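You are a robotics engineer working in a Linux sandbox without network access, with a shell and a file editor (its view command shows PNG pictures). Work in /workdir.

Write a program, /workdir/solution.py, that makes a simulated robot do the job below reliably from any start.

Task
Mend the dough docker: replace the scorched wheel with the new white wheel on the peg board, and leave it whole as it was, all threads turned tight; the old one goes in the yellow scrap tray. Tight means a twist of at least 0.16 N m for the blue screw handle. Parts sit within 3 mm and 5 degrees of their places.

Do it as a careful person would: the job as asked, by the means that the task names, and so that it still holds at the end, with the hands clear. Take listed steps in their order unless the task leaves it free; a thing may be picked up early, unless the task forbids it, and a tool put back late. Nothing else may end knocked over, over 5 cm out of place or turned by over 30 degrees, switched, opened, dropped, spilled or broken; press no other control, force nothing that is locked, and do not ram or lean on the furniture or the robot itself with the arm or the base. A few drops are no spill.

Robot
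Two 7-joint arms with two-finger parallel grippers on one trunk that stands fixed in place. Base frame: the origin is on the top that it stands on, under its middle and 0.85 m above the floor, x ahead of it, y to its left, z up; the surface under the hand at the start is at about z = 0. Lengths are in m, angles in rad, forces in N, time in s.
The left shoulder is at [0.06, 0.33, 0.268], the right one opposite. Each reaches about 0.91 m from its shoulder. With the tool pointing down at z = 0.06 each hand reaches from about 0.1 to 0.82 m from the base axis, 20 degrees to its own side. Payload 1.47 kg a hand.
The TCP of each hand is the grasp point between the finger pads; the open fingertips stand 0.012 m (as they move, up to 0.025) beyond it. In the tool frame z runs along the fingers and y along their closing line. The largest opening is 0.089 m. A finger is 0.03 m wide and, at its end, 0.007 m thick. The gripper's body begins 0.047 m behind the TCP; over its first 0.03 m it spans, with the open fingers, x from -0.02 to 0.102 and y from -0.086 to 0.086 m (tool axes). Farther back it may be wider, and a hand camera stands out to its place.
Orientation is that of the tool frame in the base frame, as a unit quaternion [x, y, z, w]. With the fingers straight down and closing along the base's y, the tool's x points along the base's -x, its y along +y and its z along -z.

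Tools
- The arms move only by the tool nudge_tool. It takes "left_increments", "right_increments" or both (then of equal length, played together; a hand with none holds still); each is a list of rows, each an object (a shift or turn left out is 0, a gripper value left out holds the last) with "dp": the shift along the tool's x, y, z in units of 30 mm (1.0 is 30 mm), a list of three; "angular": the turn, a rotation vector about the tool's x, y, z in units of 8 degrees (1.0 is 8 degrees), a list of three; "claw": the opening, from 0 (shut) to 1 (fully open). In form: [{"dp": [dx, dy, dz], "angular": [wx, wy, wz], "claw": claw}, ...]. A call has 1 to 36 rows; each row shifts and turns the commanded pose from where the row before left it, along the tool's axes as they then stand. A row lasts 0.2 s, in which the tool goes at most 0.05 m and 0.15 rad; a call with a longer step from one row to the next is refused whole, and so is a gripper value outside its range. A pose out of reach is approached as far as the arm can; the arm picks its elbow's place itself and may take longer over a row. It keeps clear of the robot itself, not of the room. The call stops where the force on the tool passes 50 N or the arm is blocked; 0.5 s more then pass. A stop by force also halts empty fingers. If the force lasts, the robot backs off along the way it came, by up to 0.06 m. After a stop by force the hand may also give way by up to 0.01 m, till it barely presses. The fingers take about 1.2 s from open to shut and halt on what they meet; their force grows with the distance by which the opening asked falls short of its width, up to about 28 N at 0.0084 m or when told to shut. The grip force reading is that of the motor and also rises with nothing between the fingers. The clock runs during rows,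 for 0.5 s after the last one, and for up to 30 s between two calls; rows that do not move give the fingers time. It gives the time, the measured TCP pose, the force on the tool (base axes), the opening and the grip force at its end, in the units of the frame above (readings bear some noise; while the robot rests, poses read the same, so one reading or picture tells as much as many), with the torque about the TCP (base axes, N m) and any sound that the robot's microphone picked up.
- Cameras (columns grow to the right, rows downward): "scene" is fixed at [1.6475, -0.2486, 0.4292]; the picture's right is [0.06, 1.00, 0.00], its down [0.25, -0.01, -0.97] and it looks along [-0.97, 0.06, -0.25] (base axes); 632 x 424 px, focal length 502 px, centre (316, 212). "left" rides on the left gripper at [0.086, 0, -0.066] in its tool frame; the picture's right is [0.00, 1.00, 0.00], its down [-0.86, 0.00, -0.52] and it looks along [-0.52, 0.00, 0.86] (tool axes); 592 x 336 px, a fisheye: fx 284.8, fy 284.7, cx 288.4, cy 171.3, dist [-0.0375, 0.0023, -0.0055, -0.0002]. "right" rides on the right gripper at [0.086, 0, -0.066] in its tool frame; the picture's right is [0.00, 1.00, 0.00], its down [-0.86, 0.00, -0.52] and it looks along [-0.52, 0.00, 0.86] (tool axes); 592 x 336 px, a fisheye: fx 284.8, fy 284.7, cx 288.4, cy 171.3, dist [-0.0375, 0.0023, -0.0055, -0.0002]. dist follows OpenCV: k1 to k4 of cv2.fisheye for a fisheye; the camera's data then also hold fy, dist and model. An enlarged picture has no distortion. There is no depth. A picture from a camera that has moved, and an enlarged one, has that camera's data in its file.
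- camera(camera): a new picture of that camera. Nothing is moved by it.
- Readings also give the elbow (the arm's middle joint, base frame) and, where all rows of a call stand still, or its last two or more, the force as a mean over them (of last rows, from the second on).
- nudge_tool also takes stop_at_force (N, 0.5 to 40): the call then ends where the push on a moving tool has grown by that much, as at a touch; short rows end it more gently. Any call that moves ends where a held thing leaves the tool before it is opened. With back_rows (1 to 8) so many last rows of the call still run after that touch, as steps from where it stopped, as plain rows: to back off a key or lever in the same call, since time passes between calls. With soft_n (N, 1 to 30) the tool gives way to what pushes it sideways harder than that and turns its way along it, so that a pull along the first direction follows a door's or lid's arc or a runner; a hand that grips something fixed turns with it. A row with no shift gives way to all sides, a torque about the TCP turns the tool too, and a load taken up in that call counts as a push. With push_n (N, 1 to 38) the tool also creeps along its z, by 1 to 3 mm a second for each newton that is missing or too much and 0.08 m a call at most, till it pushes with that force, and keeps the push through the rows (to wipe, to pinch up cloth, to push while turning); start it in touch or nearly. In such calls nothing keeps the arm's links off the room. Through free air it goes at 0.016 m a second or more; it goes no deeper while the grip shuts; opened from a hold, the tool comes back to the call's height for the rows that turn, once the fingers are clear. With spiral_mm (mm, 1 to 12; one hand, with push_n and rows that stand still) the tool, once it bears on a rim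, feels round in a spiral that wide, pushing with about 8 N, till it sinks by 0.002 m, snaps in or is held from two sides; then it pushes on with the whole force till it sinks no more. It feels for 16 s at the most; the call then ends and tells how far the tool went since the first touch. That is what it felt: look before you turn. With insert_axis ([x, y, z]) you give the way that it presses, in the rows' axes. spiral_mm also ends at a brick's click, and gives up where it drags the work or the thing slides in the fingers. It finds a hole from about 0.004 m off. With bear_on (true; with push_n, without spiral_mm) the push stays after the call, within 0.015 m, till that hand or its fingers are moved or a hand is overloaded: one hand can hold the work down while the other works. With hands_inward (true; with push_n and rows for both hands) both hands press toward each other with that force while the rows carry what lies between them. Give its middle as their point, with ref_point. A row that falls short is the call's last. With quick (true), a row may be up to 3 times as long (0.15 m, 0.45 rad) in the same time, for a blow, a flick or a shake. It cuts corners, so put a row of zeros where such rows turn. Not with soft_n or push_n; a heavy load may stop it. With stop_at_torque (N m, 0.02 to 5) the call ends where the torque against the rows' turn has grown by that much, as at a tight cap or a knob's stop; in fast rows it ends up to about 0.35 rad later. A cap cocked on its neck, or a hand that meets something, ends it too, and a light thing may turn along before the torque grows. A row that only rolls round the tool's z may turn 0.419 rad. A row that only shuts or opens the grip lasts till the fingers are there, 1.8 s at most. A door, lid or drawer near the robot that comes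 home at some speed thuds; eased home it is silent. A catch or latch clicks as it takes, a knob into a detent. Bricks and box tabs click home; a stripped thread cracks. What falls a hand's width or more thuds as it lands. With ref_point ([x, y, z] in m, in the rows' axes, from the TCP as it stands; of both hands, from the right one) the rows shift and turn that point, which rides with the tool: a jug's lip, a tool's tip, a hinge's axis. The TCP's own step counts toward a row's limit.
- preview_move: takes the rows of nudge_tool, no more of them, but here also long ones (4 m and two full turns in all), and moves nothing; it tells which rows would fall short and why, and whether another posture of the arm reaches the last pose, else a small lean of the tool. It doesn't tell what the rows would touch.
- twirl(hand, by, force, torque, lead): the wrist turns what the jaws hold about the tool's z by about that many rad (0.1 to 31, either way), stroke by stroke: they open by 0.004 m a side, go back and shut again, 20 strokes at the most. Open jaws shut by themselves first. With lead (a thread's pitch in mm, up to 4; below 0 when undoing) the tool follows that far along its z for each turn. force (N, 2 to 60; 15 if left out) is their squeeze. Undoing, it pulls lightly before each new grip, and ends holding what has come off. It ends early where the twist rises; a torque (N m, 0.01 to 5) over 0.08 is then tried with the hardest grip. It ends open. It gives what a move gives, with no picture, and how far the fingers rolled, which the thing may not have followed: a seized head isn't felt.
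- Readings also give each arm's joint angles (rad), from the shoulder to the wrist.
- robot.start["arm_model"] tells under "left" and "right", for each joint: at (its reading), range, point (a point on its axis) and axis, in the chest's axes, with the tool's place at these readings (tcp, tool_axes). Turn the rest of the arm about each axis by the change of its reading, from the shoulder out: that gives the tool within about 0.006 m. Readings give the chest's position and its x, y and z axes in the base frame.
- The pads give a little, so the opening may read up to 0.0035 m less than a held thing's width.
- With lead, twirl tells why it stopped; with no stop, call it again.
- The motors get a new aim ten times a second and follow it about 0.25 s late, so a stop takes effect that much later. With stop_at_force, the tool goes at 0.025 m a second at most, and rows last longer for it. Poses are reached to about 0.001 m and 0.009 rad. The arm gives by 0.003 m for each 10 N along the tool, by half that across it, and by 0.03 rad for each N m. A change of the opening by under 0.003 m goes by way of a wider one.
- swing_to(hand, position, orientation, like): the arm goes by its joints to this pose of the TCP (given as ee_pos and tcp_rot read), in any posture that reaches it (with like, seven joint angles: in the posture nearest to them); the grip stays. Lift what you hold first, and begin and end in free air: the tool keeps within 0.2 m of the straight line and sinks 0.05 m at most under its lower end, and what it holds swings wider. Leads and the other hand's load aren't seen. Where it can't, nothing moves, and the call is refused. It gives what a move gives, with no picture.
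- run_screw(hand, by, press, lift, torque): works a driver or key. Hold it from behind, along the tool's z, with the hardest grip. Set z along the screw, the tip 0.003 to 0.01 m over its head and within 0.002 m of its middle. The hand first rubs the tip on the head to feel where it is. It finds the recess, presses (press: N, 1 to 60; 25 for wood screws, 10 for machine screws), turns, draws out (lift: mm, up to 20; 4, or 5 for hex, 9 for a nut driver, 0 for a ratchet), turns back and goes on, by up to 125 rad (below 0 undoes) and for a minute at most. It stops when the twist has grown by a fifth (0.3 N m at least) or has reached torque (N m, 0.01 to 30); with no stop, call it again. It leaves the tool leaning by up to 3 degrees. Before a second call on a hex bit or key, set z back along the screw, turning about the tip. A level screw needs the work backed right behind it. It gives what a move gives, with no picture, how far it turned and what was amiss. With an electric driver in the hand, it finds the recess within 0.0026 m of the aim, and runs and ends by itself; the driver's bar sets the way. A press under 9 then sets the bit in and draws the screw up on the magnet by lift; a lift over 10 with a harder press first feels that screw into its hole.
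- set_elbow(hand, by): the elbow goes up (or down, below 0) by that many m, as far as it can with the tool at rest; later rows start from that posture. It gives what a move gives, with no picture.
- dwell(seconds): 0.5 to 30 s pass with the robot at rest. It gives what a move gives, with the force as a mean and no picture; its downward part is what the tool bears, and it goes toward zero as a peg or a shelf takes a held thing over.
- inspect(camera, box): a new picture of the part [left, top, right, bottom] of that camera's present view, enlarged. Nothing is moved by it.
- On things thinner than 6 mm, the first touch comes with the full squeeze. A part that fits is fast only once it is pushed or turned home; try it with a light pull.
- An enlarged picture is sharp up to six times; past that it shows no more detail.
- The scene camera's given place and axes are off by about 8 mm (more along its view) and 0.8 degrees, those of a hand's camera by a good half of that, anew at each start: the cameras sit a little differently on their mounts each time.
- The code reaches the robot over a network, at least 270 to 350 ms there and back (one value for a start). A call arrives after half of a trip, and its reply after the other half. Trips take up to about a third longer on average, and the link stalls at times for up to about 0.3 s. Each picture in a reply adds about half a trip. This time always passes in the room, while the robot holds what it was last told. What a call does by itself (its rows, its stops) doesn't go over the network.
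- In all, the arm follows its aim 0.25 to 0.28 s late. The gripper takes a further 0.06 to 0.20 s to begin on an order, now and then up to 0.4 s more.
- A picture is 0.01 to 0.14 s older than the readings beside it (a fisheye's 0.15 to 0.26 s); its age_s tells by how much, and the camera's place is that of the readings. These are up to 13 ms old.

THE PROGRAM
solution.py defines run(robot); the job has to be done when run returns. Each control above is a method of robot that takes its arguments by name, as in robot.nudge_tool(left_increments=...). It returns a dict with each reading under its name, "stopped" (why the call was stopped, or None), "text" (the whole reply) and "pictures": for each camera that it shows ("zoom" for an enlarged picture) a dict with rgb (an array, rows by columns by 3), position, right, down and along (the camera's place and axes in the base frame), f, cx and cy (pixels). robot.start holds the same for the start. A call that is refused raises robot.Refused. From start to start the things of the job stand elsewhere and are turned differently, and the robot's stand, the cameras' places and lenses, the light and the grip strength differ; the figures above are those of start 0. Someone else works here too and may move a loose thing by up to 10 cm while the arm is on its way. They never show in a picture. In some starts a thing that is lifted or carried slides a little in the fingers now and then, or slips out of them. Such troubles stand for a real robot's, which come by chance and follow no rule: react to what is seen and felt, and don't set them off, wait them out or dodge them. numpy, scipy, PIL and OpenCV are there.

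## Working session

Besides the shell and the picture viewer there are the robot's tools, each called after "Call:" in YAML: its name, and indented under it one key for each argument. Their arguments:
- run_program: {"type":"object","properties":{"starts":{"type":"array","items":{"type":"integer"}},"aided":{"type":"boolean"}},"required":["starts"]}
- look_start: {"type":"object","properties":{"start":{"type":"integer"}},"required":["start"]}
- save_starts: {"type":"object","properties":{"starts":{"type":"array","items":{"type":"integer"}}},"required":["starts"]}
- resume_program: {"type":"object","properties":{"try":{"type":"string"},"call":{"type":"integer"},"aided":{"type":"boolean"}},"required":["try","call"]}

Start 0 reads:
clock: 0.0
left_ee_pos: [0.3517, 0.1725, 0.5236]
left_tcp_rot: [0.0, 1.0, 0.0, 0.0]
left_contact_force: [0.1, 0.2, 0.5]
left_torque: [0.01, 0.0, 0.02]
left_gripper_width: 0.0888
left_finger_force: 0.0
left_joint angles: [1.227, -0.332, -0.497, 1.435, -0.171, 1.995, -2.461]
left_elbow: [0.0661, 0.3894, 0.5615]
right_ee_pos: [0.3626, -0.1474, 0.4881]
right_tcp_rot: [0.0, 1.0, 0.0, 0.0]
right_contact_force: [0.4, 0.1, 0.1]
right_torque: [-0.01, 0.0, 0.02]
right_gripper_width: 0.0889
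right_finger_force: 0.2
right_joint angles: [1.038, -0.304, -0.363, 1.562, -0.112, 1.862, -2.484]
right_elbow: [0.0564, -0.3741, 0.5645]
chest position: [-0.0, -0.0001, 0.268]
chest axes: [[1.0, 0.0, 0.0], [0.0, 1.0, 0.0], [0.0, 0.0, 1.0]]
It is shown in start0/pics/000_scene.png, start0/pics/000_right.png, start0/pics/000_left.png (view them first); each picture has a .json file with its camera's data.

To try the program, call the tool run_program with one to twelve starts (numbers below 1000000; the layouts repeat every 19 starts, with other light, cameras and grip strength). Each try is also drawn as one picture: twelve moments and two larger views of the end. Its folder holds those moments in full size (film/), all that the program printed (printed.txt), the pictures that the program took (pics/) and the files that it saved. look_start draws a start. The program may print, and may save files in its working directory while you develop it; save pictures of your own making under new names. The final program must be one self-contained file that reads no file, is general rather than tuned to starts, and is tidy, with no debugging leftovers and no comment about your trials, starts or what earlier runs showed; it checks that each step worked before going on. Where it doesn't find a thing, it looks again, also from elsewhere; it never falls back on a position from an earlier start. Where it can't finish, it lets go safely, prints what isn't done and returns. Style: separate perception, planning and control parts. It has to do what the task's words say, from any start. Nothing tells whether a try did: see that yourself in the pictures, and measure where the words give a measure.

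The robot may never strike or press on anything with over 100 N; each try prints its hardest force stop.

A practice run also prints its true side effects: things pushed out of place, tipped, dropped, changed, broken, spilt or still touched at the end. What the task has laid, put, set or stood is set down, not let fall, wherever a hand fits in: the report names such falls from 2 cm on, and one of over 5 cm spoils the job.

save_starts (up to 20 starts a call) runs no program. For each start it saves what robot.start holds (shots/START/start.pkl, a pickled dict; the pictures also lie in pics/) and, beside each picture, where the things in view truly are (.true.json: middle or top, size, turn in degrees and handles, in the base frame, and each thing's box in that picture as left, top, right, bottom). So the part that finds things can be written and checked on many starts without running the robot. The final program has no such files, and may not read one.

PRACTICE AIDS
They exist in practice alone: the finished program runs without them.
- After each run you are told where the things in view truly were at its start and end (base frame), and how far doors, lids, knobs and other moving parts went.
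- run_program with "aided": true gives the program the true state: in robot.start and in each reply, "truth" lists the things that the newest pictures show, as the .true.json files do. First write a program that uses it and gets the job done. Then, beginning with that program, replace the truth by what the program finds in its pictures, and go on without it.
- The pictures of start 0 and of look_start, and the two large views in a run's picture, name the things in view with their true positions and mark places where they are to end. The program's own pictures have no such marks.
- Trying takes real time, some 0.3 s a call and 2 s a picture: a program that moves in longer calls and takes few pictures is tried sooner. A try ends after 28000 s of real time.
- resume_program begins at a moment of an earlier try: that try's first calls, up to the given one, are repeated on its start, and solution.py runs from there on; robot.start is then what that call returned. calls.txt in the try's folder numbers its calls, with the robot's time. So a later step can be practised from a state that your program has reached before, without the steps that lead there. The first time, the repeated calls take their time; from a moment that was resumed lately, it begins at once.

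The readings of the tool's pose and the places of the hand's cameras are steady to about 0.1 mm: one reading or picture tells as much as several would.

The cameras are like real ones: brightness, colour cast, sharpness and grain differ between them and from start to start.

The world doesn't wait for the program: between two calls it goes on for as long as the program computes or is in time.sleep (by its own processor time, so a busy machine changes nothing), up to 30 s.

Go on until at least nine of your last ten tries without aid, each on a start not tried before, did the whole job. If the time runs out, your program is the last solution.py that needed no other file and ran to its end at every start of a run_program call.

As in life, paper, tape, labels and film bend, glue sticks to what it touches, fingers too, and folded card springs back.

```bash
cd /workdir; ls -laR . | head -50; cat start0/pics/*.json
```

```text
.:
total 16
drwxr-xr-x  4 agent agent 4096 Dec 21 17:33 .
drwxr-xr-x 22 root  root  4096 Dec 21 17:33 ..
drwxr-xr-x  2 agent agent 4096 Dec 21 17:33 pics
drwxr-xr-x  3 agent agent 4096 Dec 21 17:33 start0

./pics:
total 8
drwxr-xr-x 2 agent agent 4096 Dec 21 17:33 .
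drwxr-xr-x 4 agent agent 4096 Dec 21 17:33 ..

./start0:
total 12
drwxr-xr-x 3 agent agent 4096 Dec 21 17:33 .
drwxr-xr-x 4 agent agent 4096 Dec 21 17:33 ..
drwxr-xr-x 2 agent agent 4096 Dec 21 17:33 pics

./start0/pics:
total 940
drwxr-xr-x 2 agent agent   4096 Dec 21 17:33 .
drwxr-xr-x 3 agent agent   4096 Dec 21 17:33 ..
-rw-r--r-- 1 agent agent    275 Jan  1  1970 000_left.json
-rw-r--r-- 1 agent agent 277519 Jan  1  1970 000_left.png
-rw-r--r-- 1 agent agent    275 Jan  1  1970 000_right.json
-rw-r--r-- 1 agent agent 270876 Jan  1  1970 000_right.png
-rw-r--r-- 1 agent agent    198 Jan  1  1970 000_scene.json
-rw-r--r-- 1 agent agent 388786 Jan  1  1970 000_scene.png
{"position": [0.2656, 0.1722, 0.5907], "right": [-0.0013, 1.0, -0.0009], "down": [0.8554, 0.0015, 0.5179], "along": [0.5179, -0.0001, -0.8554], "f": 284.8, "cx": 288.4, "cy": 171.3, "fy": 284.7, "dist": [-0.0375, 0.0023, -0.0055, -0.0002], "model": "fisheye", "age_s": 0.178}{"position": [0.2767, -0.148, 0.5547], "right": [-0.0012, 1.0, -0.0008], "down": [0.8558, 0.0015, 0.5173], "along": [0.5173, -0.0001, -0.8558], "f": 284.8, "cx": 288.4, "cy": 171.3, "fy": 284.7, "dist": [-0.0375, 0.0023, -0.0055, -0.0002], "model": "fisheye", "age_s": 0.222}{"position": [1.6475, -0.2486, 0.4292], "right": [0.0583, 0.9983, 0.0], "down": [0.2535, -0.0148, -0.9672], "along": [-0.9656, 0.0564, -0.2539], "f": 502.0, "cx": 316.0, "cy": 212.0, "age_s": 0.087}
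```

View /workdir/start0/pics/000_scene.png

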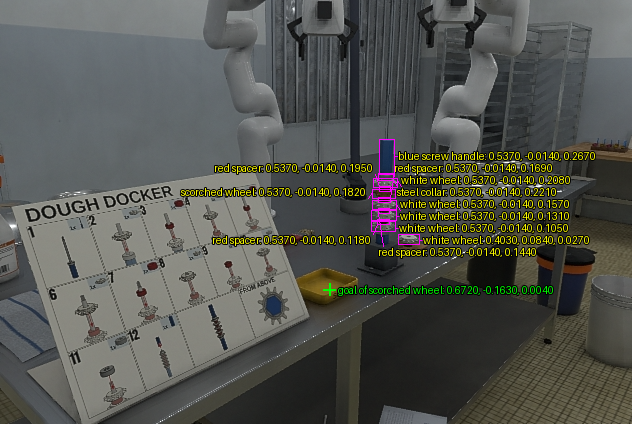

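View /workdir/start0/pics/000_right.png

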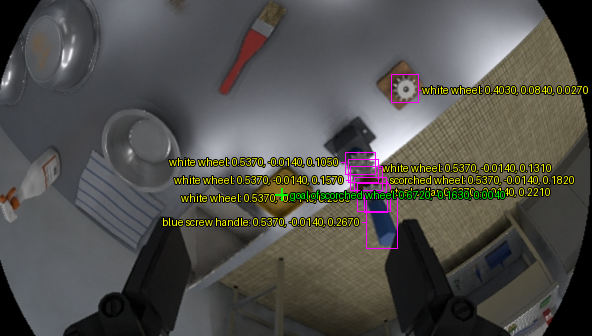

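View /workdir/start0/pics/000_left.png

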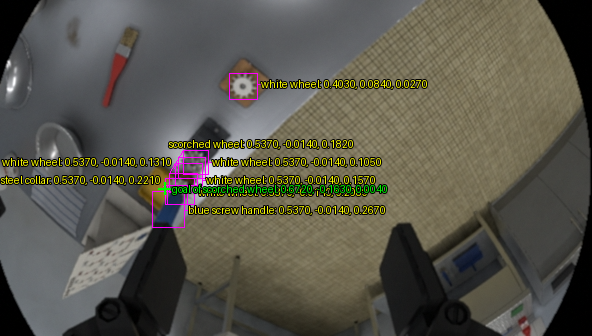

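Call:
save_starts:
  starts: [0,1,2,3,4,5,6,7,8,9,10,11,12,13,14,15,16,17,18]

```text
shots/0: start.pkl, pics/000_scene.true.json, pics/000_right.true.json, pics/000_left.true.json
shots/1: start.pkl, pics/000_scene.true.json, pics/000_right.true.json, pics/000_left.true.json
shots/2: start.pkl, pics/000_scene.true.json, pics/000_right.true.json, pics/000_left.true.json
shots/3: start.pkl, pics/000_scene.true.json, pics/000_right.true.json, pics/000_left.true.json
shots/4: start.pkl, pics/000_scene.true.json, pics/000_right.true.json, pics/000_left.true.json
shots/5: start.pkl, pics/000_scene.true.json, pics/000_right.true.json, pics/000_left.true.json
shots/6: start.pkl, pics/000_scene.true.json, pics/000_right.true.json, pics/000_left.true.json
shots/7: start.pkl, pics/000_scene.true.json, pics/000_right.true.json, pics/000_left.true.json
shots/8: start.pkl, pics/000_scene.true.json, pics/000_right.true.json, pics/000_left.true.json
shots/9: start.pkl, pics/000_scene.true.json, pics/000_right.true.json, pics/000_left.true.json
shots/10: start.pkl, pics/000_scene.true.json, pics/000_right.true.json, pics/000_left.true.json
shots/11: start.pkl, pics/000_scene.true.json, pics/000_right.true.json, pics/000_left.true.json
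shots/12: start.pkl, pics/000_scene.true.json, pics/000_right.true.json, pics/000_left.true.json
shots/13: start.pkl, pics/000_scene.true.json, pics/000_right.true.json, pics/000_left.true.json
shots/14: start.pkl, pics/000_scene.true.json, pics/000_right.true.json, pics/000_left.true.json
shots/15: start.pkl, pics/000_scene.true.json, pics/000_right.true.json, pics/000_left.true.json
shots/16: start.pkl, pics/000_scene.true.json, pics/000_right.true.json, pics/000_left.true.json
shots/17: start.pkl, pics/000_scene.true.json, pics/000_right.true.json, pics/000_left.true.json
shots/18: start.pkl, pics/000_scene.true.json, pics/000_right.true.json, pics/000_left.true.json
```

```bash
cd /workdir; nproc; free -g; python3 -c "import cv2, numpy, scipy, PIL; print(cv2.__version__, numpy.__version__, scipy.__version__, PIL.__version__)"; python3 --version; pip list 2>/dev/null | head -80
```

```text
2
               total        used        free      shared  buff/cache   available
Mem:               3           0           3           0           0           3
Swap:              0           0           0
4.12.0 2.3.5 1.16.1 12.3.0
Python 3.13.15
```

```bash
cd /workdir; ls shots/0 shots/0/pics; cat shots/0/pics/000_scene.true.json; echo; python3 -c "
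import pickle
d=pickle.load(open('shots/0/start.pkl','rb'))
for k,v in d.items():
    if k=='pictures':
        for c,p in v.items(): print(c,{a:(b if a!='rgb' else b.shape) for a,b in p.items()})
    else: print(k,':',v)
"
```

```text
shots/0:
pics
start.pkl

shots/0/pics:
000_left.json
000_left.png
000_left.true.json
000_right.json
000_right.png
000_right.true.json
000_scene.json
000_scene.png
000_scene.true.json
{"time_s": 0.0, "things": [{"name": "white wheel", "centre": [0.537, -0.014, 0.105], "size": [0.056, 0.056, 0.014], "yaw": 135.0, "tilt": 0, "foot_top_z": [0.098, 0.112], "box": [371, 221, 395, 231]}, {"name": "red spacer", "centre": [0.537, -0.014, 0.118], "size": [0.026, 0.026, 0.012], "yaw": 135.0, "tilt": 0, "foot_top_z": [0.112, 0.124], "box": [377, 219, 389, 224]}, {"name": "white wheel", "centre": [0.537, -0.014, 0.131], "size": [0.056, 0.056, 0.014], "yaw": 135.0, "tilt": 0, "foot_top_z": [0.124, 0.138], "box": [371, 210, 396, 220]}, {"name": "red spacer", "centre": [0.537, -0.014, 0.144], "size": [0.026, 0.026, 0.012], "yaw": 135.0, "tilt": 0, "foot_top_z": [0.138, 0.15], "box": [378, 208, 389, 213]}, {"name": "white wheel", "centre": [0.537, -0.014, 0.157], "size": [0.056, 0.056, 0.014], "yaw": 135.0, "tilt": 0, "foot_top_z": [0.15, 0.164], "box": [372, 200, 396, 209]}, {"name": "red spacer", "centre": [0.537, -0.014, 0.169], "size": [0.026, 0.026, 0.012], "yaw": 135.0, "tilt": 0, "foot_top_z": [0.163, 0.175], "box": [378, 197, 390, 202]}, {"name": "white wheel", "centre": [0.403, 0.084, 0.027], "size": [0.056, 0.056, 0.014], "yaw": 137.0, "tilt": 0, "foot_top_z": [0.02, 0.034], "box": [398, 234, 419, 244]}, {"name": "red spacer", "centre": [0.537, -0.014, 0.195], "size": [0.026, 0.026, 0.012], "yaw": 135.0, "tilt": 0, "foot_top_z": [0.189, 0.201],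 "box": [379, 186, 390, 191]}, {"name": "white wheel", "centre": [0.537, -0.014, 0.208], "size": [0.056, 0.056, 0.014], "yaw": 135.0, "tilt": 0, "foot_top_z": [0.201, 0.215], "box": [373, 178, 397, 187]}, {"name": "steel collar", "centre": [0.537, -0.014, 0.221], "size": [0.034, 0.034, 0.012], "yaw": 135.0, "tilt": 0, "foot_top_z": [0.215, 0.227], "box": [378, 173, 393, 180]}, {"name": "blue screw handle", "centre": [0.537, -0.014, 0.267], "size": [0.03, 0.026, 0.074], "yaw": 135.0, "tilt": 0, "foot_top_z": [0.23, 0.304], "box": [379, 139, 394, 174]}, {"name": "scorched wheel", "centre": [0.537, -0.014, 0.182], "size": [0.056, 0.056, 0.014], "yaw": 135.0, "tilt": 0, "foot_top_z": [0.175, 0.189], "box": [372, 189, 395, 198]}, {"name": "docker scrap", "top": [0.672, -0.163, 0.004], "size": [0.114, 0.094], "yaw": 135.0}]}
stopped : None
text : clock: 0.0
left_ee_pos: [0.3517, 0.1725, 0.5236]
left_tcp_rot: [0.0, 1.0, 0.0, 0.0]
left_contact_force: [0.1, 0.2, 0.5]
left_torque: [0.01, 0.0, 0.02]
left_gripper_width: 0.0888
left_finger_force: 0.0
left_joint angles: [1.227, -0.332, -0.497, 1.435, -0.171, 1.995, -2.461]
left_elbow: [0.0661, 0.3894, 0.5615]
right_ee_pos: [0.3626, -0.1474, 0.4881]
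right_tcp_rot: [0.0, 1.0, 0.0, 0.0]
right_contact_force: [0.4, 0.1, 0.1]
right_torque: [-0.01, 0.0, 0.02]
right_gripper_width: 0.0889
right_finger_force: 0.2
right_joint angles: [1.038, -0.304, -0.363, 1.562, -0.112, 1.862, -2.484]
right_elbow: [0.0564, -0.3741, 0.5645]
chest position: [-0.0, -0.0001, 0.268]
chest axes: [[1.0, 0.0, 0.0], [0.0, 1.0, 0.0], [0.0, 0.0, 1.0]]
clock : 0.0
left_ee_pos : [0.3517, 0.1725, 0.5236]
left_tcp_rot : [0.0, 1.0, 0.0, 0.0]
left_contact_force : [0.1, 0.2, 0.5]
left_torque : [0.01, 0.0, 0.02]
left_gripper_width : 0.0888
left_finger_force : 0.0
left_joint angles : [1.227, -0.332, -0.497, 1.435, -0.171, 1.995, -2.461]
left_elbow : [0.0661, 0.3894, 0.5615]
right_ee_pos : [0.3626, -0.1474, 0.4881]
right_tcp_rot : [0.0, 1.0, 0.0, 0.0]
right_contact_force : [0.4, 0.1, 0.1]
right_torque : [-0.01, 0.0, 0.02]
right_gripper_width : 0.0889
right_finger_force : 0.2
right_joint angles : [1.038, -0.304, -0.363, 1.562, -0.112, 1.862, -2.484]
right_elbow : [0.0564, -0.3741, 0.5645]
chest position : [-0.0, -0.0001, 0.268]
chest axes : [[1.0, 0.0, 0.0], [0.0, 1.0, 0.0], [0.0, 0.0, 1.0]]
scene {'position': array([ 1.6475, -0.2486,  0.4292]), 'right': array([0.0583, 0.9983, 0.    ]), 'down': array([ 0.2535, -0.0148, -0.9672]), 'along': array([-0.9656,  0.0564, -0.2539]), 'f': 502.0, 'cx': 316.0, 'cy': 212.0, 'age_s': 0.087, 'rgb': (424, 632, 3)}
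right {'position': array([ 0.2767, -0.148 ,  0.5547]), 'right': array([-1.2e-03,  1.0e+00, -8.0e-04]), 'down': array([0.8558, 0.0015, 0.5173]), 'along': array([ 5.173e-01, -1.000e-04, -8.558e-01]), 'f': 284.8, 'cx': 288.4, 'cy': 171.3, 'fy': 284.7, 'dist': array([-0.0375,  0.0023, -0.0055, -0.0002]), 'model': 'fisheye', 'age_s': 0.222, 'rgb': (336, 592, 3)}
left {'position': array([0.2656, 0.1722, 0.5907]), 'right': array([-1.3e-03,  1.0e+00, -9.0e-04]), 'down': array([0.8554, 0.0015, 0.5179]), 'along': array([ 5.179e-01, -1.000e-04, -8.554e-01]), 'f': 284.8, 'cx': 288.4, 'cy': 171.3, 'fy': 284.7, 'dist': array([-0.0375,  0.0023, -0.0055, -0.0002]), 'model': 'fisheye', 'age_s': 0.178, 'rgb': (336, 592, 3)}
arm_model : {'left': {'at': [1.22627, -0.33074, -0.49707, 1.43449, -0.17087, 1.99491, -2.46022], 'range': [[-3.05433, 3.05433], [-2.02458, 2.05949], [-3.05433, 3.05433], [-0.05236, 3.15905], [-3.05433, 3.05433], [-1.65806, 3.10669], [-3.05433, 3.05433]], 'point': [[0.06, 0.33, 0.0], [0.06, 0.33, 0.0], [0.0279, 0.4196, 0.2771], [0.0662, 0.3869, 0.2921], [0.2925, 0.2203, 0.5027], [0.2925, 0.2203, 0.5027], [0.3515, 0.1725, 0.4057]], 'axis': [[0.0, 0.0, -1.0], [0.9412, 0.3377, 0.0], [0.1097, -0.3057, -0.9458], [0.6751, 0.7213, -0.1549], [-0.7079, 0.5741, -0.4115], [0.6299, 0.7767, 0.0001], [0.0, -0.0001, 1.0]], 'slides': [False, False, False, False, False, False, False], 'tcp': [0.3515, 0.1725, 0.2559], 'tool_axes': [[-1.0, 0.0, 0.0], [0.0, 1.0, 0.0001], [0.0, 0.0001, -1.0]]}, 'right': {'at': [1.03882, -0.30316, -0.36355, 1.56137, -0.111, 1.86296, -2.48308], 'range': [[-3.05433, 3.05433], [-2.02458, 2.05949], [-3.05433, 3.05433], [-0.05236, 3.15905], [-3.05433, 3.05433], [-1.65806, 3.10669], [-3.05433, 3.05433]], 'point': [[0.06, -0.33, 0.0], [0.06, -0.33, 0.0], [0.0156, -0.4054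, 0.2797], [0.0555, -0.3745, 0.2943], [0.3026, -0.1941, 0.4667], [0.3026, -0.1941, 0.4667], [0.3627, -0.1476, 0.3697]], 'axis': [[0.0, 0.0, 1.0], [-0.8618, 0.5072, 0.0], [-0.1514, -0.2573, 0.9544], [-0.6334, 0.7665, 0.1061], [0.7574, 0.586, 0.288], [-0.612, 0.7909, 0.0001], [-0.0001, 0.0, -1.0]], 'slides': [False, False, False, False, False, False, False], 'tcp': [0.3627, -0.1476, 0.2199], 'tool_axes': [[-1.0, 0.0, 0.0001], [0.0, 1.0, 0.0], [-0.0001, 0.0, -1.0]]}}
```

View /workdir/shots/0/pics/000_scene.png

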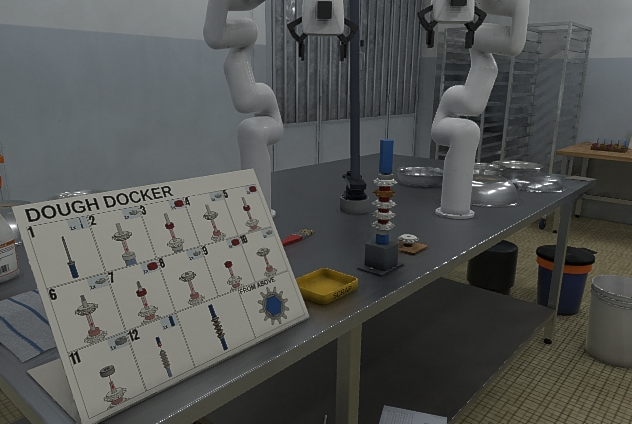

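```bash
cd /workdir; mkdir -p tmp; cat > tmp/m.py <<'E'
import json,pickle,cv2,numpy as np
for s in range(19):
    d=pickle.load(open(f'shots/{s}/start.pkl','rb'))
    th={}
    for c in ('scene','left','right'):
        for t in json.load(open(f'shots/{s}/pics/000_{c}.true.json'))['things']:
            p=t.get('centre',t.get('top'))
            th[(t['name'],tuple(p))]=t
    print('start',s,'L',d['left_ee_pos'],'R',d['right_ee_pos'],'chest',d['chest position'], 'cam',d['pictures']['scene']['position'],d['pictures']['scene']['f'])
    L=sorted(th.items(),key=lambda kv:kv[0][1][2])
    h=[t for k,t in L if 'handle' in k[0]][0]
    print('   handle',h['centre'],h['size'],h['yaw'])
    print('   stack',[(t['name'][:3],t['centre'][2],t['yaw']) for k,t in L if 'centre' in t and np.hypot(*(np.array(t['centre'][:2])-h['centre'][:2]))<.01])
    print('   other',[(t['name'],k[1],t['size'],t['yaw']) for k,t in L if np.hypot(*(np.array(k[1][:2])-h['centre'][:2]))>.01])
for n,rng in enumerate([range(0,6),range(6,12),range(12,18)]):
    ims=[cv2.imread(f'shots/{s}/pics/000_scene.png') for s in rng]
    cv2.imwrite(f'tmp/m{n}.png',np.vstack([np.hstack(ims[:3]),np.hstack(ims[3:])]))
E
python3 tmp/m.py
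```

```text
start 0 L [0.3517, 0.1725, 0.5236] R [0.3626, -0.1474, 0.4881] chest [-0.0, -0.0001, 0.268] cam [ 1.6475 -0.2486  0.4292] 502.0
   handle [0.537, -0.014, 0.267] [0.03, 0.026, 0.074] 135.0
   stack [('whi', 0.105, 135.0), ('red', 0.118, 135.0), ('whi', 0.131, 135.0), ('red', 0.144, 135.0), ('whi', 0.157, 135.0), ('red', 0.169, 135.0), ('sco', 0.182, 135.0), ('red', 0.195, 135.0), ('whi', 0.208, 135.0), ('ste', 0.221, 135.0), ('blu', 0.267, 135.0)]
   other [('docker scrap', (0.672, -0.163, 0.004), [0.114, 0.094], 135.0), ('white wheel', (0.403, 0.084, 0.027), [0.056, 0.056, 0.014], 137.0)]
start 1 L [0.3776, 0.1037, 0.4732] R [0.3543, -0.1671, 0.4898] chest [-0.0001, -0.0001, 0.2681] cam [ 0.8383 -1.091   0.5236] 440.1
   handle [0.537, -0.014, 0.267] [0.03, 0.026, 0.074] 135.0
   stack [('whi', 0.105, 135.0), ('red', 0.118, 135.0), ('doc', 0.128, 135.0), ('whi', 0.131, 135.0), ('red', 0.144, 135.0), ('whi', 0.157, 135.0), ('sco', 0.182, 135.0), ('red', 0.195, 135.0), ('whi', 0.208, 135.0), ('ste', 0.221, 135.0), ('blu', 0.267, 135.0)]
   other [('docker scrap', (0.672, -0.163, 0.004), [0.114, 0.094], 135.0), ('white wheel', (0.473, 0.081, 0.027), [0.056, 0.056, 0.014], 124.0)]
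start 2 L [0.4196, 0.1953, 0.4734] R [0.3652, -0.1414, 0.4837] chest [0.0, 0.0001, 0.2681] cam [ 0.8283 -1.3097  0.8548] 582.5
   handle [0.608, 0.057, 0.267] [0.03, 0.026, 0.074] 135.0
   stack [('whi', 0.105, 135.0), ('whi', 0.131, 135.0), ('whi', 0.157, 135.0), ('sco', 0.182, 135.0), ('whi', 0.208, 135.0), ('ste', 0.221, 135.0), ('blu', 0.267, 135.0)]
   other [('docker scrap', (0.742, -0.092, 0.004), [0.114, 0.094], 135.0), ('white wheel', (0.44, 0.122, 0.027), [0.056, 0.056, 0.014], 132.0)]
start 3 L [0.3427, 0.1897, 0.491] R [0.3566, -0.1617, 0.5269] chest [-0.0, 0.0, 0.268] cam [ 0.4537 -1.0079  0.7628] 463.0
   handle [0.431, 0.021, 0.267] [0.03, 0.026, 0.074] 135.0
   stack [('whi', 0.105, 135.0), ('whi', 0.131, 135.0), ('whi', 0.157, 135.0), ('sco', 0.182, 135.0), ('whi', 0.208, 135.0), ('ste', 0.221, 135.0), ('blu', 0.267, 135.0)]
   other [('docker scrap', (0.566, -0.127, 0.004), [0.114, 0.094], 135.0), ('white wheel', (0.316, 0.076, 0.027), [0.056, 0.056, 0.014], 142.0)]
start 4 L [0.3386, 0.1958, 0.5165] R [0.3085, -0.0855, 0.5034] chest [0.0001, -0.0001, 0.268] cam [0.6594 0.8692 0.4339] 542.9
   handle [0.608, 0.057, 0.267] [0.03, 0.026, 0.074] 135.0
   stack [('whi', 0.105, 135.0), ('red', 0.118, 135.0), ('whi', 0.131, 135.0), ('red', 0.144, 135.0), ('whi', 0.157, 135.0), ('red', 0.169, 135.0), ('sco', 0.182, 135.0), ('red', 0.195, 135.0), ('whi', 0.208, 135.0), ('ste', 0.221, 135.0), ('blu', 0.267, 135.0)]
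   other [('docker scrap', (0.742, -0.092, 0.004), [0.114, 0.094], 135.0), ('white wheel', (0.396, 0.099, 0.027), [0.056, 0.056, 0.014], 118.0)]
start 5 L [0.368, 0.1342, 0.4308] R [0.3753, -0.1121, 0.4874] chest [0.0001, -0.0001, 0.268] cam [ 0.5211 -1.1076  0.4948] 491.0
   handle [0.431, 0.021, 0.267] [0.03, 0.026, 0.074] 135.0
   stack [('whi', 0.105, 135.0), ('red', 0.118, 135.0), ('doc', 0.128, 135.0), ('whi', 0.131, 135.0), ('red', 0.144, 135.0), ('whi', 0.157, 135.0), ('red', 0.169, 135.0), ('sco', 0.182, 135.0), ('red', 0.195, 135.0), ('whi', 0.208, 135.0), ('ste', 0.221, 135.0), ('blu', 0.267, 135.0)]
   other [('docker scrap', (0.566, -0.127, 0.004), [0.114, 0.094], 135.0), ('peg board', (0.317, 0.128, 0.015), [0.08, 0.08, 0.03], 116.0), ('white wheel', (0.317, 0.128, 0.027), [0.056, 0.056, 0.014], 116.0)]
start 6 L [0.3803, 0.0931, 0.4468] R [0.3364, -0.2005, 0.4727] chest [-0.0001, 0.0, 0.268] cam [ 1.8751 -0.2496  0.5904] 582.5
   handle [0.467, -0.014, 0.267] [0.03, 0.026, 0.074] 135.0
   stack [('whi', 0.105, 135.0), ('red', 0.118, 135.0), ('doc', 0.128, 135.0), ('whi', 0.131, 135.0), ('red', 0.144, 135.0), ('whi', 0.157, 135.0), ('red', 0.169, 135.0), ('sco', 0.182, 135.0), ('red', 0.195, 135.0), ('whi', 0.208, 135.0), ('ste', 0.221, 135.0), ('blu', 0.267, 135.0)]
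   other [('docker scrap', (0.601, -0.163, 0.004), [0.114, 0.094], 135.0), ('white wheel', (0.281, -0.001, 0.027), [0.056, 0.056, 0.014], 99.0)]
start 7 L [0.3548, 0.1656, 0.4379] R [0.3731, -0.1189, 0.4509] chest [-0.0, -0.0, 0.2681] cam [ 1.5287 -0.1967  0.4849] 508.3
   handle [0.431, 0.021, 0.267] [0.03, 0.026, 0.074] 135.0
   stack [('whi', 0.105, 135.0), ('red', 0.118, 135.0), ('doc', 0.128, 135.0), ('whi', 0.131, 135.0), ('red', 0.144, 135.0), ('whi', 0.157, 135.0), ('red', 0.169, 135.0), ('sco', 0.182, 135.0), ('red', 0.195, 135.0), ('whi', 0.208, 135.0), ('ste', 0.221, 135.0), ('blu', 0.267, 135.0)]
   other [('docker scrap', (0.566, -0.127, 0.004), [0.114, 0.094], 135.0), ('peg board', (0.26, 0.209, 0.015), [0.08, 0.08, 0.03], 118.0), ('white wheel', (0.26, 0.209, 0.027), [0.056, 0.056, 0.014], 118.0)]
start 8 L [0.3328, 0.2065, 0.4795] R [0.3602, -0.1535, 0.5083] chest [-0.0002, 0.0001, 0.2682] cam [0.2713 1.5451 0.5441] 582.5
   handle [0.608, 0.057, 0.267] [0.03, 0.026, 0.074] 135.0
   stack [('whi', 0.105, 135.0), ('red', 0.118, 135.0), ('whi', 0.131, 135.0), ('red', 0.144, 135.0), ('whi', 0.157, 135.0), ('sco', 0.182, 135.0), ('red', 0.195, 135.0), ('whi', 0.208, 135.0), ('ste', 0.221, 135.0), ('blu', 0.267, 135.0)]
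   other [('docker scrap', (0.742, -0.092, 0.004), [0.114, 0.094], 135.0), ('white wheel', (0.432, 0.032, 0.027), [0.056, 0.056, 0.014], 134.0)]
start 9 L [0.3615, 0.1499, 0.4569] R [0.3601, -0.1539, 0.4422] chest [-0.0001, -0.0002, 0.268] cam [ 1.5418 -0.1747  0.5382] 472.8
   handle [0.467, -0.014, 0.267] [0.03, 0.026, 0.074] 135.0
   stack [('whi', 0.105, 135.0), ('red', 0.118, 135.0), ('doc', 0.128, 135.0), ('whi', 0.131, 135.0), ('red', 0.144, 135.0), ('whi', 0.157, 135.0), ('red', 0.169, 135.0), ('sco', 0.182, 135.0), ('red', 0.195, 135.0), ('whi', 0.208, 135.0), ('ste', 0.221, 135.0), ('blu', 0.267, 135.0)]
   other [('docker scrap', (0.601, -0.163, 0.004), [0.114, 0.094], 135.0), ('white wheel', (0.317, 0.159, 0.027), [0.056, 0.056, 0.014], 162.0)]
start 10 L [0.3608, 0.1527, 0.4878] R [0.3079, -0.0879, 0.5065] chest [-0.0001, 0.0, 0.268] cam [ 0.9045 -1.4272  0.4999] 582.5
   handle [0.608, 0.057, 0.267] [0.03, 0.026, 0.074] 135.0
   stack [('whi', 0.105, 135.0), ('red', 0.118, 135.0), ('whi', 0.131, 135.0), ('red', 0.144, 135.0), ('whi', 0.157, 135.0), ('red', 0.169, 135.0), ('sco', 0.182, 135.0), ('red', 0.195, 135.0), ('whi', 0.208, 135.0), ('ste', 0.221, 135.0), ('blu', 0.267, 135.0)]
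   other [('docker scrap', (0.742, -0.092, 0.004), [0.114, 0.094], 135.0), ('white wheel', (0.442, 0.152, 0.027), [0.056, 0.056, 0.014], 160.0)]
start 11 L [0.3675, 0.1353, 0.4448] R [0.3499, -0.1759, 0.4496] chest [0.0002, 0.0, 0.2678] cam [ 1.4423 -0.1661  0.6842] 468.2
   handle [0.431, -0.05, 0.267] [0.03, 0.026, 0.074] 135.0
   stack [('whi', 0.105, 135.0), ('doc', 0.128, 135.0), ('whi', 0.131, 135.0), ('whi', 0.157, 135.0), ('red', 0.169, 135.0), ('sco', 0.182, 135.0), ('red', 0.195, 135.0), ('whi', 0.208, 135.0), ('ste', 0.221, 135.0), ('blu', 0.267, 135.0)]
   other [('docker scrap', (0.566, -0.198, 0.004), [0.114, 0.094], 135.0), ('white wheel', (0.295, 0.005, 0.027), [0.056, 0.056, 0.014], 107.0)]
start 12 L [0.3437, 0.1876, 0.4505] R [0.3757, -0.1099, 0.4325] chest [-0.0, 0.0001, 0.2679] cam [0.7072 0.8256 0.5382] 565.6
   handle [0.608, 0.057, 0.267] [0.03, 0.026, 0.074] 135.0
   stack [('whi', 0.105, 135.0), ('red', 0.118, 135.0), ('whi', 0.131, 135.0), ('red', 0.144, 135.0), ('whi', 0.157, 135.0), ('red', 0.169, 135.0), ('sco', 0.182, 135.0), ('red', 0.195, 135.0), ('whi', 0.208, 135.0), ('ste', 0.221, 135.0), ('blu', 0.267, 135.0)]
   other [('docker scrap', (0.742, -0.092, 0.004), [0.114, 0.094], 135.0), ('pastry brush', (0.41, -0.156, 0.005), [0.21, 0.038, 0.011], 147.0), ('white wheel', (0.437, 0.087, 0.027), [0.056, 0.056, 0.014], 138.0)]
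start 13 L [0.3712, 0.1243, 0.4878] R [0.368, -0.134, 0.4906] chest [-0.0, 0.0001, 0.2681] cam [0.5597 0.7448 0.4757] 551.6
   handle [0.537, -0.014, 0.267] [0.03, 0.026, 0.074] 135.0
   stack [('whi', 0.105, 135.0), ('red', 0.118, 135.0), ('whi', 0.131, 135.0), ('red', 0.144, 135.0), ('whi', 0.157, 135.0), ('red', 0.169, 135.0), ('sco', 0.182, 135.0), ('red', 0.195, 135.0), ('whi', 0.208, 135.0), ('ste', 0.221, 135.0), ('blu', 0.267, 135.0)]
   other [('docker scrap', (0.672, -0.163, 0.004), [0.114, 0.094], 135.0), ('white wheel', (0.366, 0.027, 0.027), [0.056, 0.056, 0.014], 152.0)]
start 14 L [0.3339, 0.2045, 0.4898] R [0.3639, -0.145, 0.4437] chest [-0.0001, -0.0, 0.268] cam [0.5442 1.204  0.4779] 582.5
   handle [0.608, 0.057, 0.267] [0.03, 0.026, 0.074] 135.0
   stack [('whi', 0.105, 135.0), ('red', 0.118, 135.0), ('whi', 0.131, 135.0), ('red', 0.144, 135.0), ('whi', 0.157, 135.0), ('red', 0.169, 135.0), ('sco', 0.182, 135.0), ('red', 0.195, 135.0), ('whi', 0.208, 135.0), ('ste', 0.221, 135.0), ('blu', 0.267, 135.0)]
   other [('docker scrap', (0.742, -0.092, 0.004), [0.114, 0.094], 135.0), ('pastry brush', (0.41, -0.156, 0.005), [0.21, 0.038, 0.011], 147.0), ('white wheel', (0.401, 0.076, 0.027), [0.056, 0.056, 0.014], 96.0)]
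start 15 L [0.36, 0.154, 0.4435] R [0.3448, -0.1854, 0.4296] chest [-0.0, 0.0001, 0.2681] cam [0.4939 1.1585 0.5918] 582.5
   handle [0.396, -0.014, 0.267] [0.03, 0.026, 0.074] 135.0
   stack [('whi', 0.105, 135.0), ('red', 0.118, 135.0), ('doc', 0.128, 135.0), ('whi', 0.131, 135.0), ('red', 0.144, 135.0), ('whi', 0.157, 135.0), ('red', 0.169, 135.0), ('sco', 0.182, 135.0), ('red', 0.195, 135.0), ('whi', 0.208, 135.0), ('ste', 0.221, 135.0), ('blu', 0.267, 135.0)]
   other [('docker scrap', (0.53, -0.163, 0.004), [0.114, 0.094], 135.0), ('pastry brush', (0.198, -0.226, 0.005), [0.21, 0.038, 0.011], 147.0), ('white wheel', (0.167, 0.083, 0.027), [0.056, 0.056, 0.014], 119.0)]
start 16 L [0.3676, 0.1351, 0.4447] R [0.3488, -0.1785, 0.505] chest [-0.0, -0.0, 0.268] cam [0.5946 0.7257 0.5776] 521.7
   handle [0.502, -0.05, 0.267] [0.03, 0.026, 0.074] 135.0
   stack [('whi', 0.105, 135.0), ('red', 0.118, 135.0), ('doc', 0.128, 135.0), ('whi', 0.131, 135.0), ('red', 0.144, 135.0), ('whi', 0.157, 135.0), ('red', 0.169, 135.0), ('sco', 0.182, 135.0), ('red', 0.195, 135.0), ('whi', 0.208, 135.0), ('ste', 0.221, 135.0), ('blu', 0.267, 135.0)]
   other [('docker scrap', (0.636, -0.198, 0.004), [0.114, 0.094], 135.0), ('peg board', (0.335, 0.11, 0.015), [0.08, 0.08, 0.03], 152.0), ('white wheel', (0.335, 0.11, 0.027), [0.056, 0.056, 0.014], 152.0)]
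start 17 L [0.3648, 0.1418, 0.4488] R [0.376, -0.1093, 0.4933] chest [0.0001, -0.0001, 0.2681] cam [ 0.9367 -1.2564  0.8841] 576.8
   handle [0.608, 0.057, 0.267] [0.03, 0.026, 0.074] 135.0
   stack [('whi', 0.105, 135.0), ('whi', 0.131, 135.0), ('whi', 0.157, 135.0), ('sco', 0.182, 135.0), ('whi', 0.208, 135.0), ('ste', 0.221, 135.0), ('blu', 0.267, 135.0)]
   other [('docker scrap', (0.742, -0.092, 0.004), [0.114, 0.094], 135.0), ('white wheel', (0.447, 0.042, 0.027), [0.056, 0.056, 0.014], 150.0)]
start 18 L [0.3525, 0.1707, 0.5001] R [0.3586, -0.1571, 0.4352] chest [0.0001, -0.0, 0.268] cam [0.5004 1.0361 0.7413] 582.5
   handle [0.467, -0.014, 0.267] [0.03, 0.026, 0.074] 135.0
   stack [('whi', 0.105, 135.0), ('red', 0.118, 135.0), ('doc', 0.128, 135.0), ('whi', 0.131, 135.0), ('red', 0.144, 135.0), ('whi', 0.157, 135.0), ('red', 0.169, 135.0), ('sco', 0.182, 135.0), ('red', 0.195, 135.0), ('whi', 0.208, 135.0), ('ste', 0.221, 135.0), ('blu', 0.267, 135.0)]
   other [('docker scrap', (0.601, -0.163, 0.004), [0.114, 0.094], 135.0), ('pastry brush', (0.269, -0.226, 0.005), [0.21, 0.038, 0.011], 147.0), ('white wheel', (0.336, 0.107, 0.027), [0.056, 0.056, 0.014], 105.0)]
```

View /workdir/tmp/m0.png

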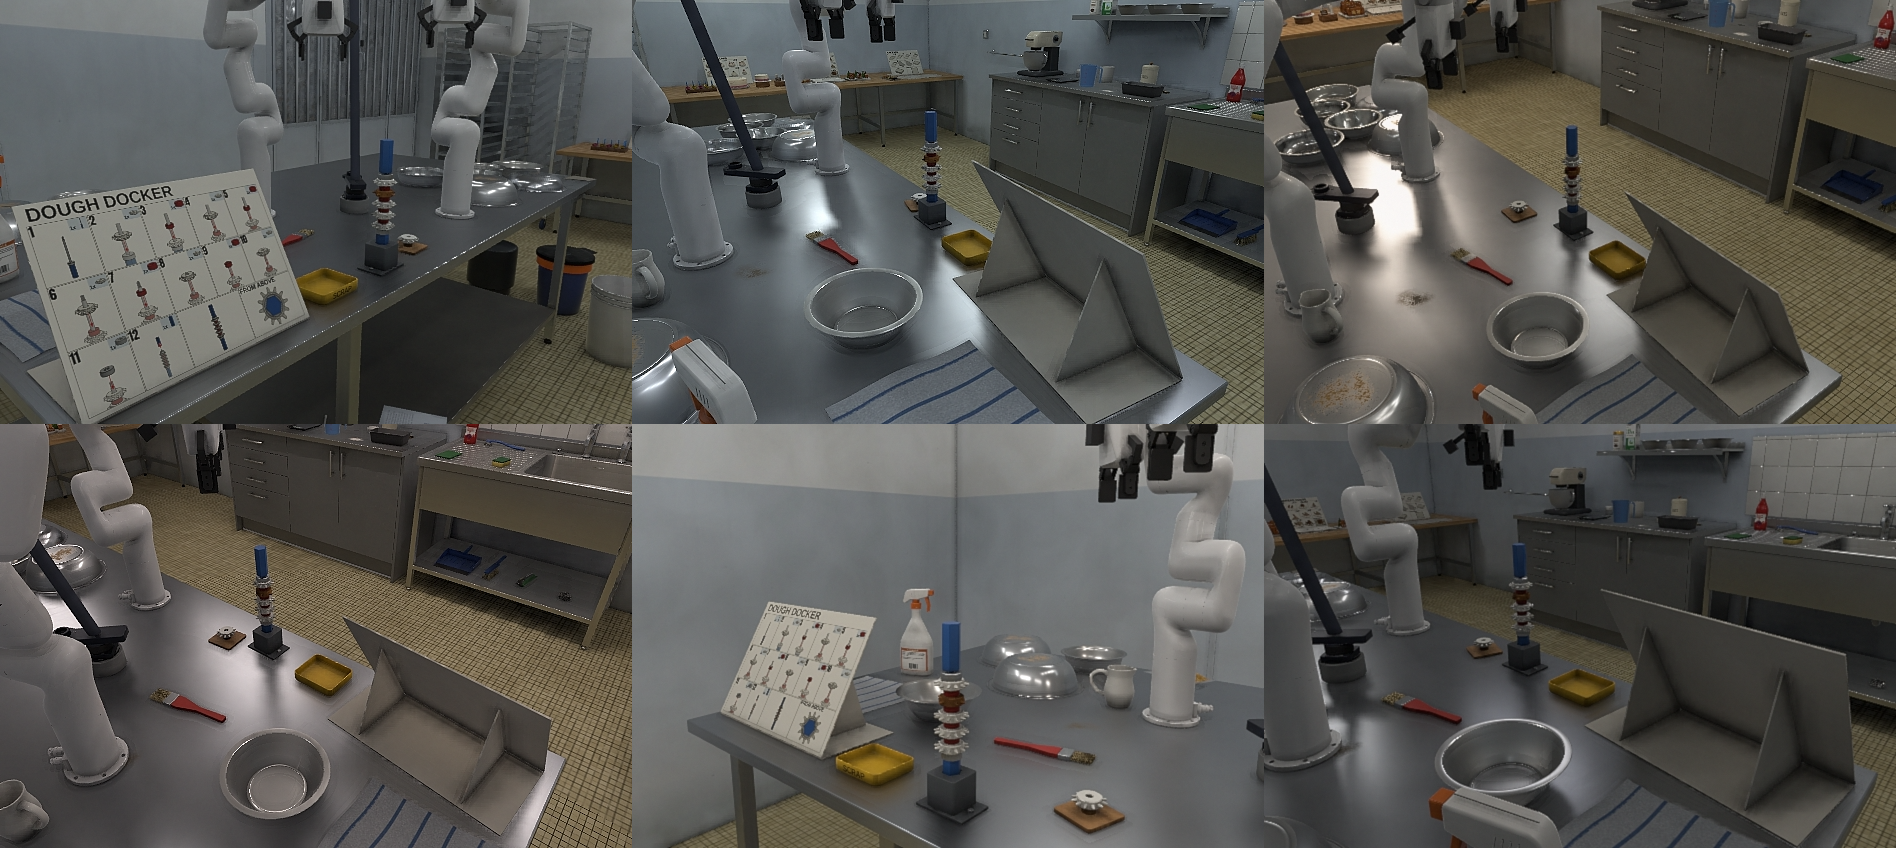

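View /workdir/tmp/m1.png

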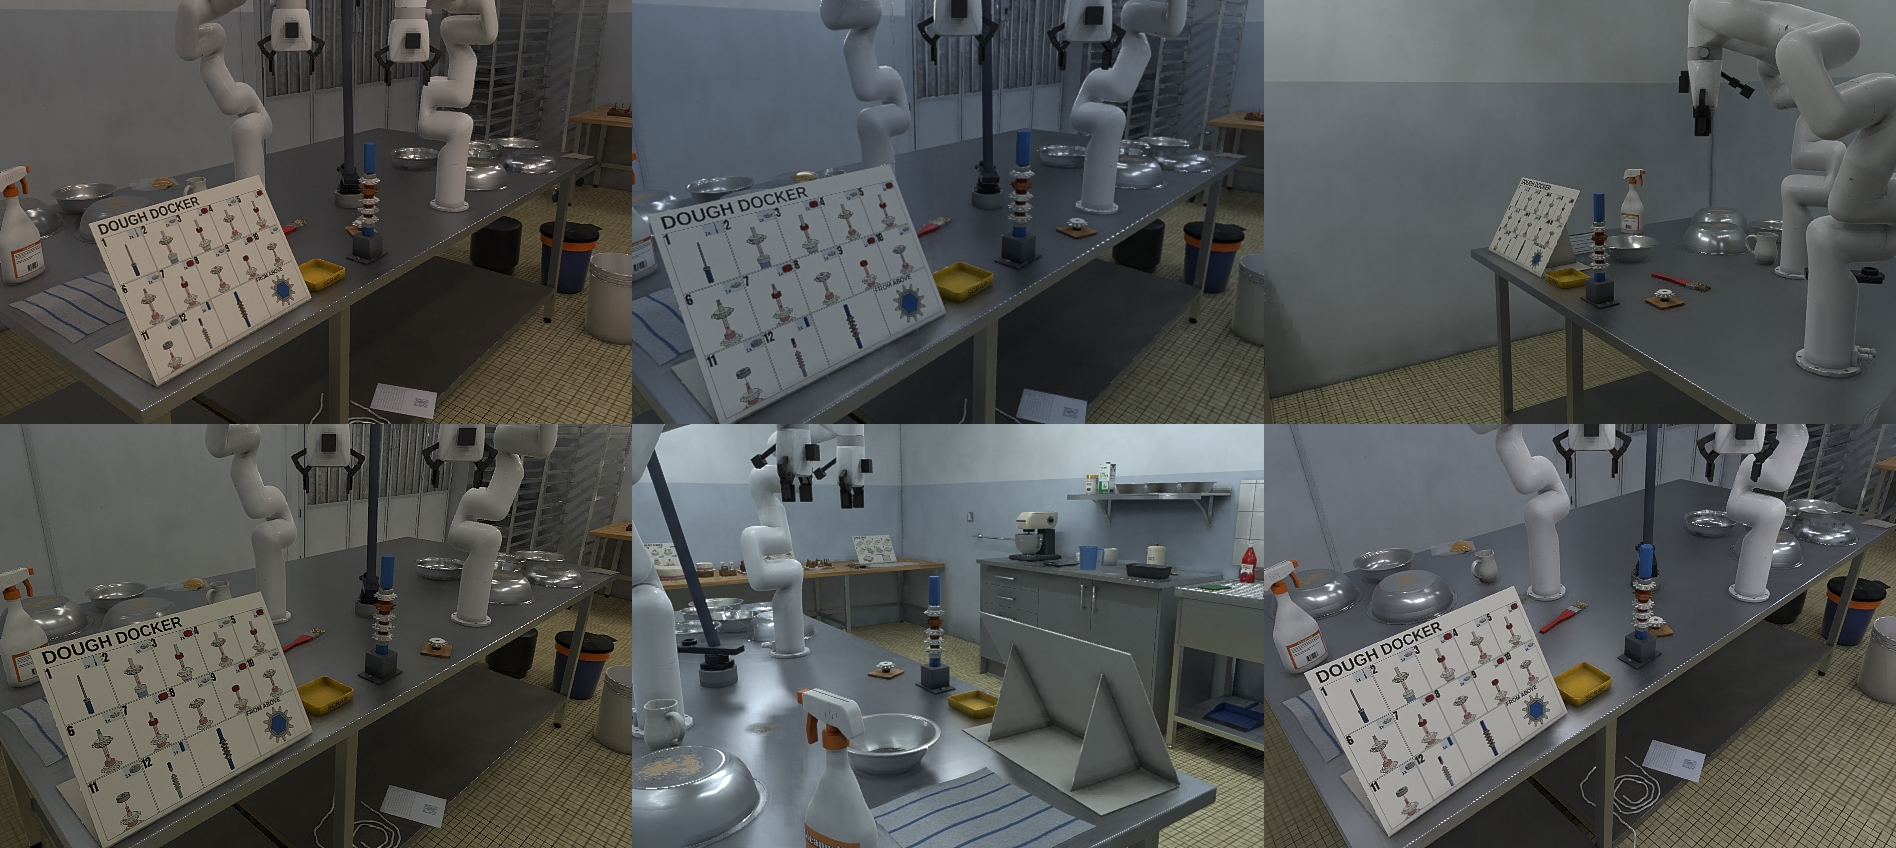

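View /workdir/tmp/m2.png

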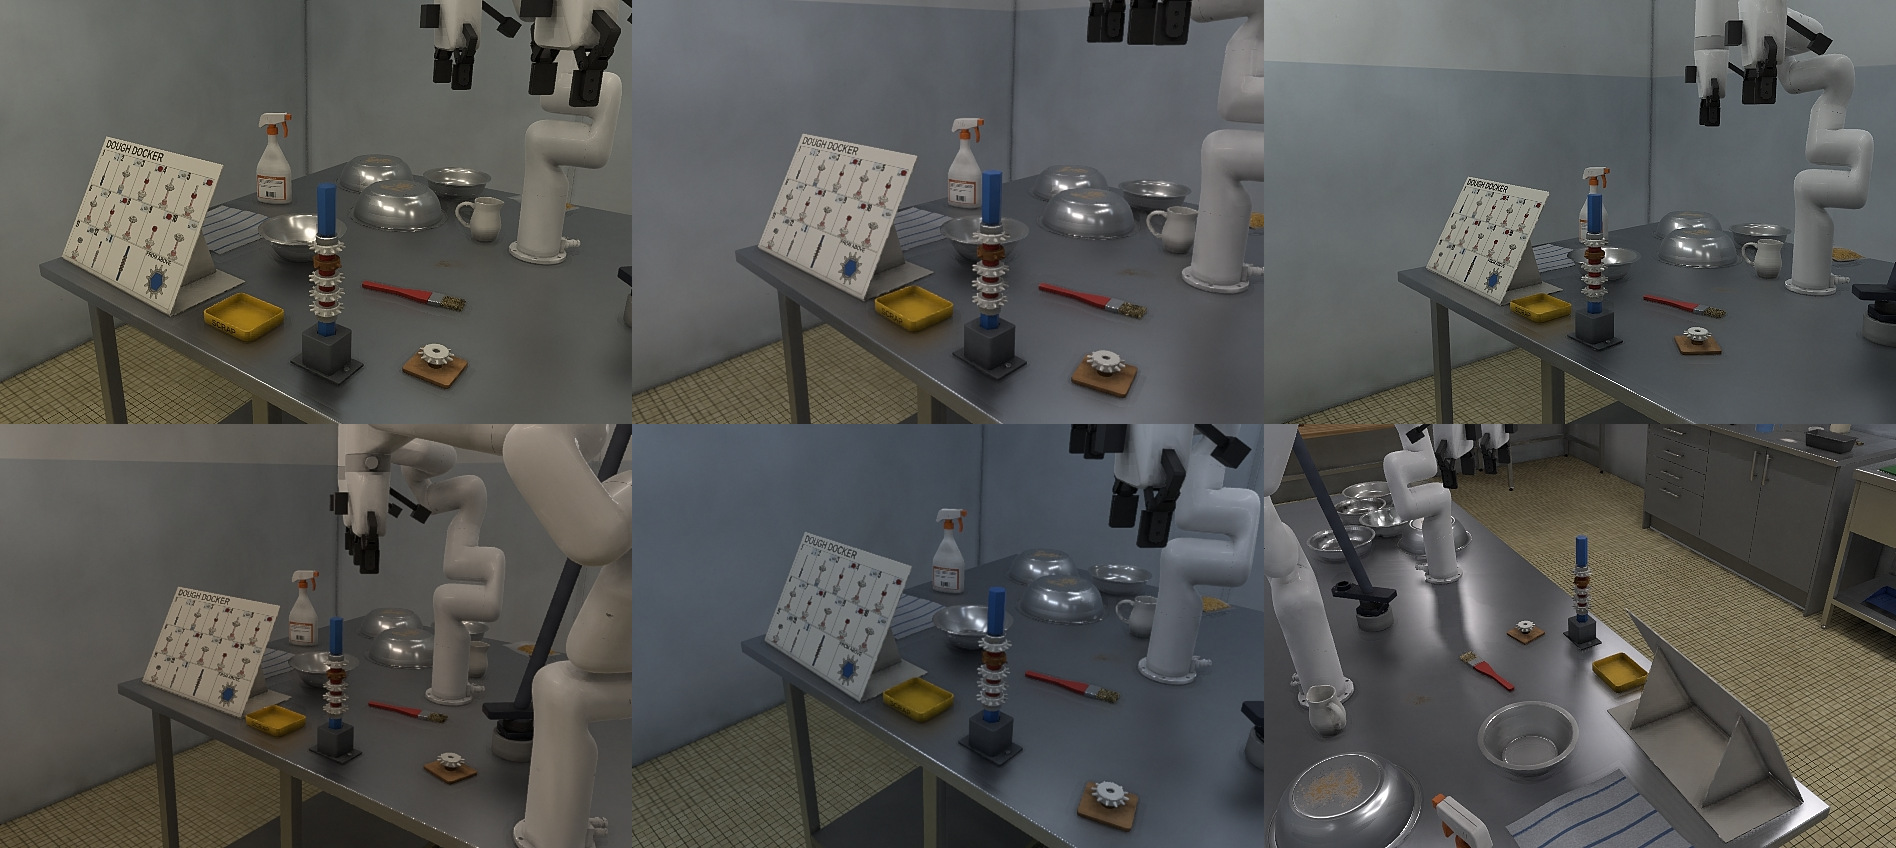

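```bash
cd /workdir; cat > solution.py <<'E'
import numpy as np
def run(robot):
    for box in ([0,165,320,424],[10,190,170,300],[140,170,300,280],[40,270,200,424],[150,240,320,390],[335,130,440,205],[335,170,440,245],[335,215,440,285],[280,250,385,320]):
        r=robot.inspect(camera='scene',box=box)
        p=r['pictures']['zoom']
        print(r['text']); print({k:(v if k!='rgb' else v.shape) for k,v in p.items()})
    r=robot.inspect(camera='right',box=[300,40,460,200])
    p=r['pictures']['zoom']
    print(r['text']); print({k:(v if k!='rgb' else v.shape) for k,v in p.items()})
    r=robot.camera(camera='right')
    print(r.keys(), r['text'])
    print([a for a in dir(robot) if not a.startswith('_')])
E
```

```text
(no output)
```

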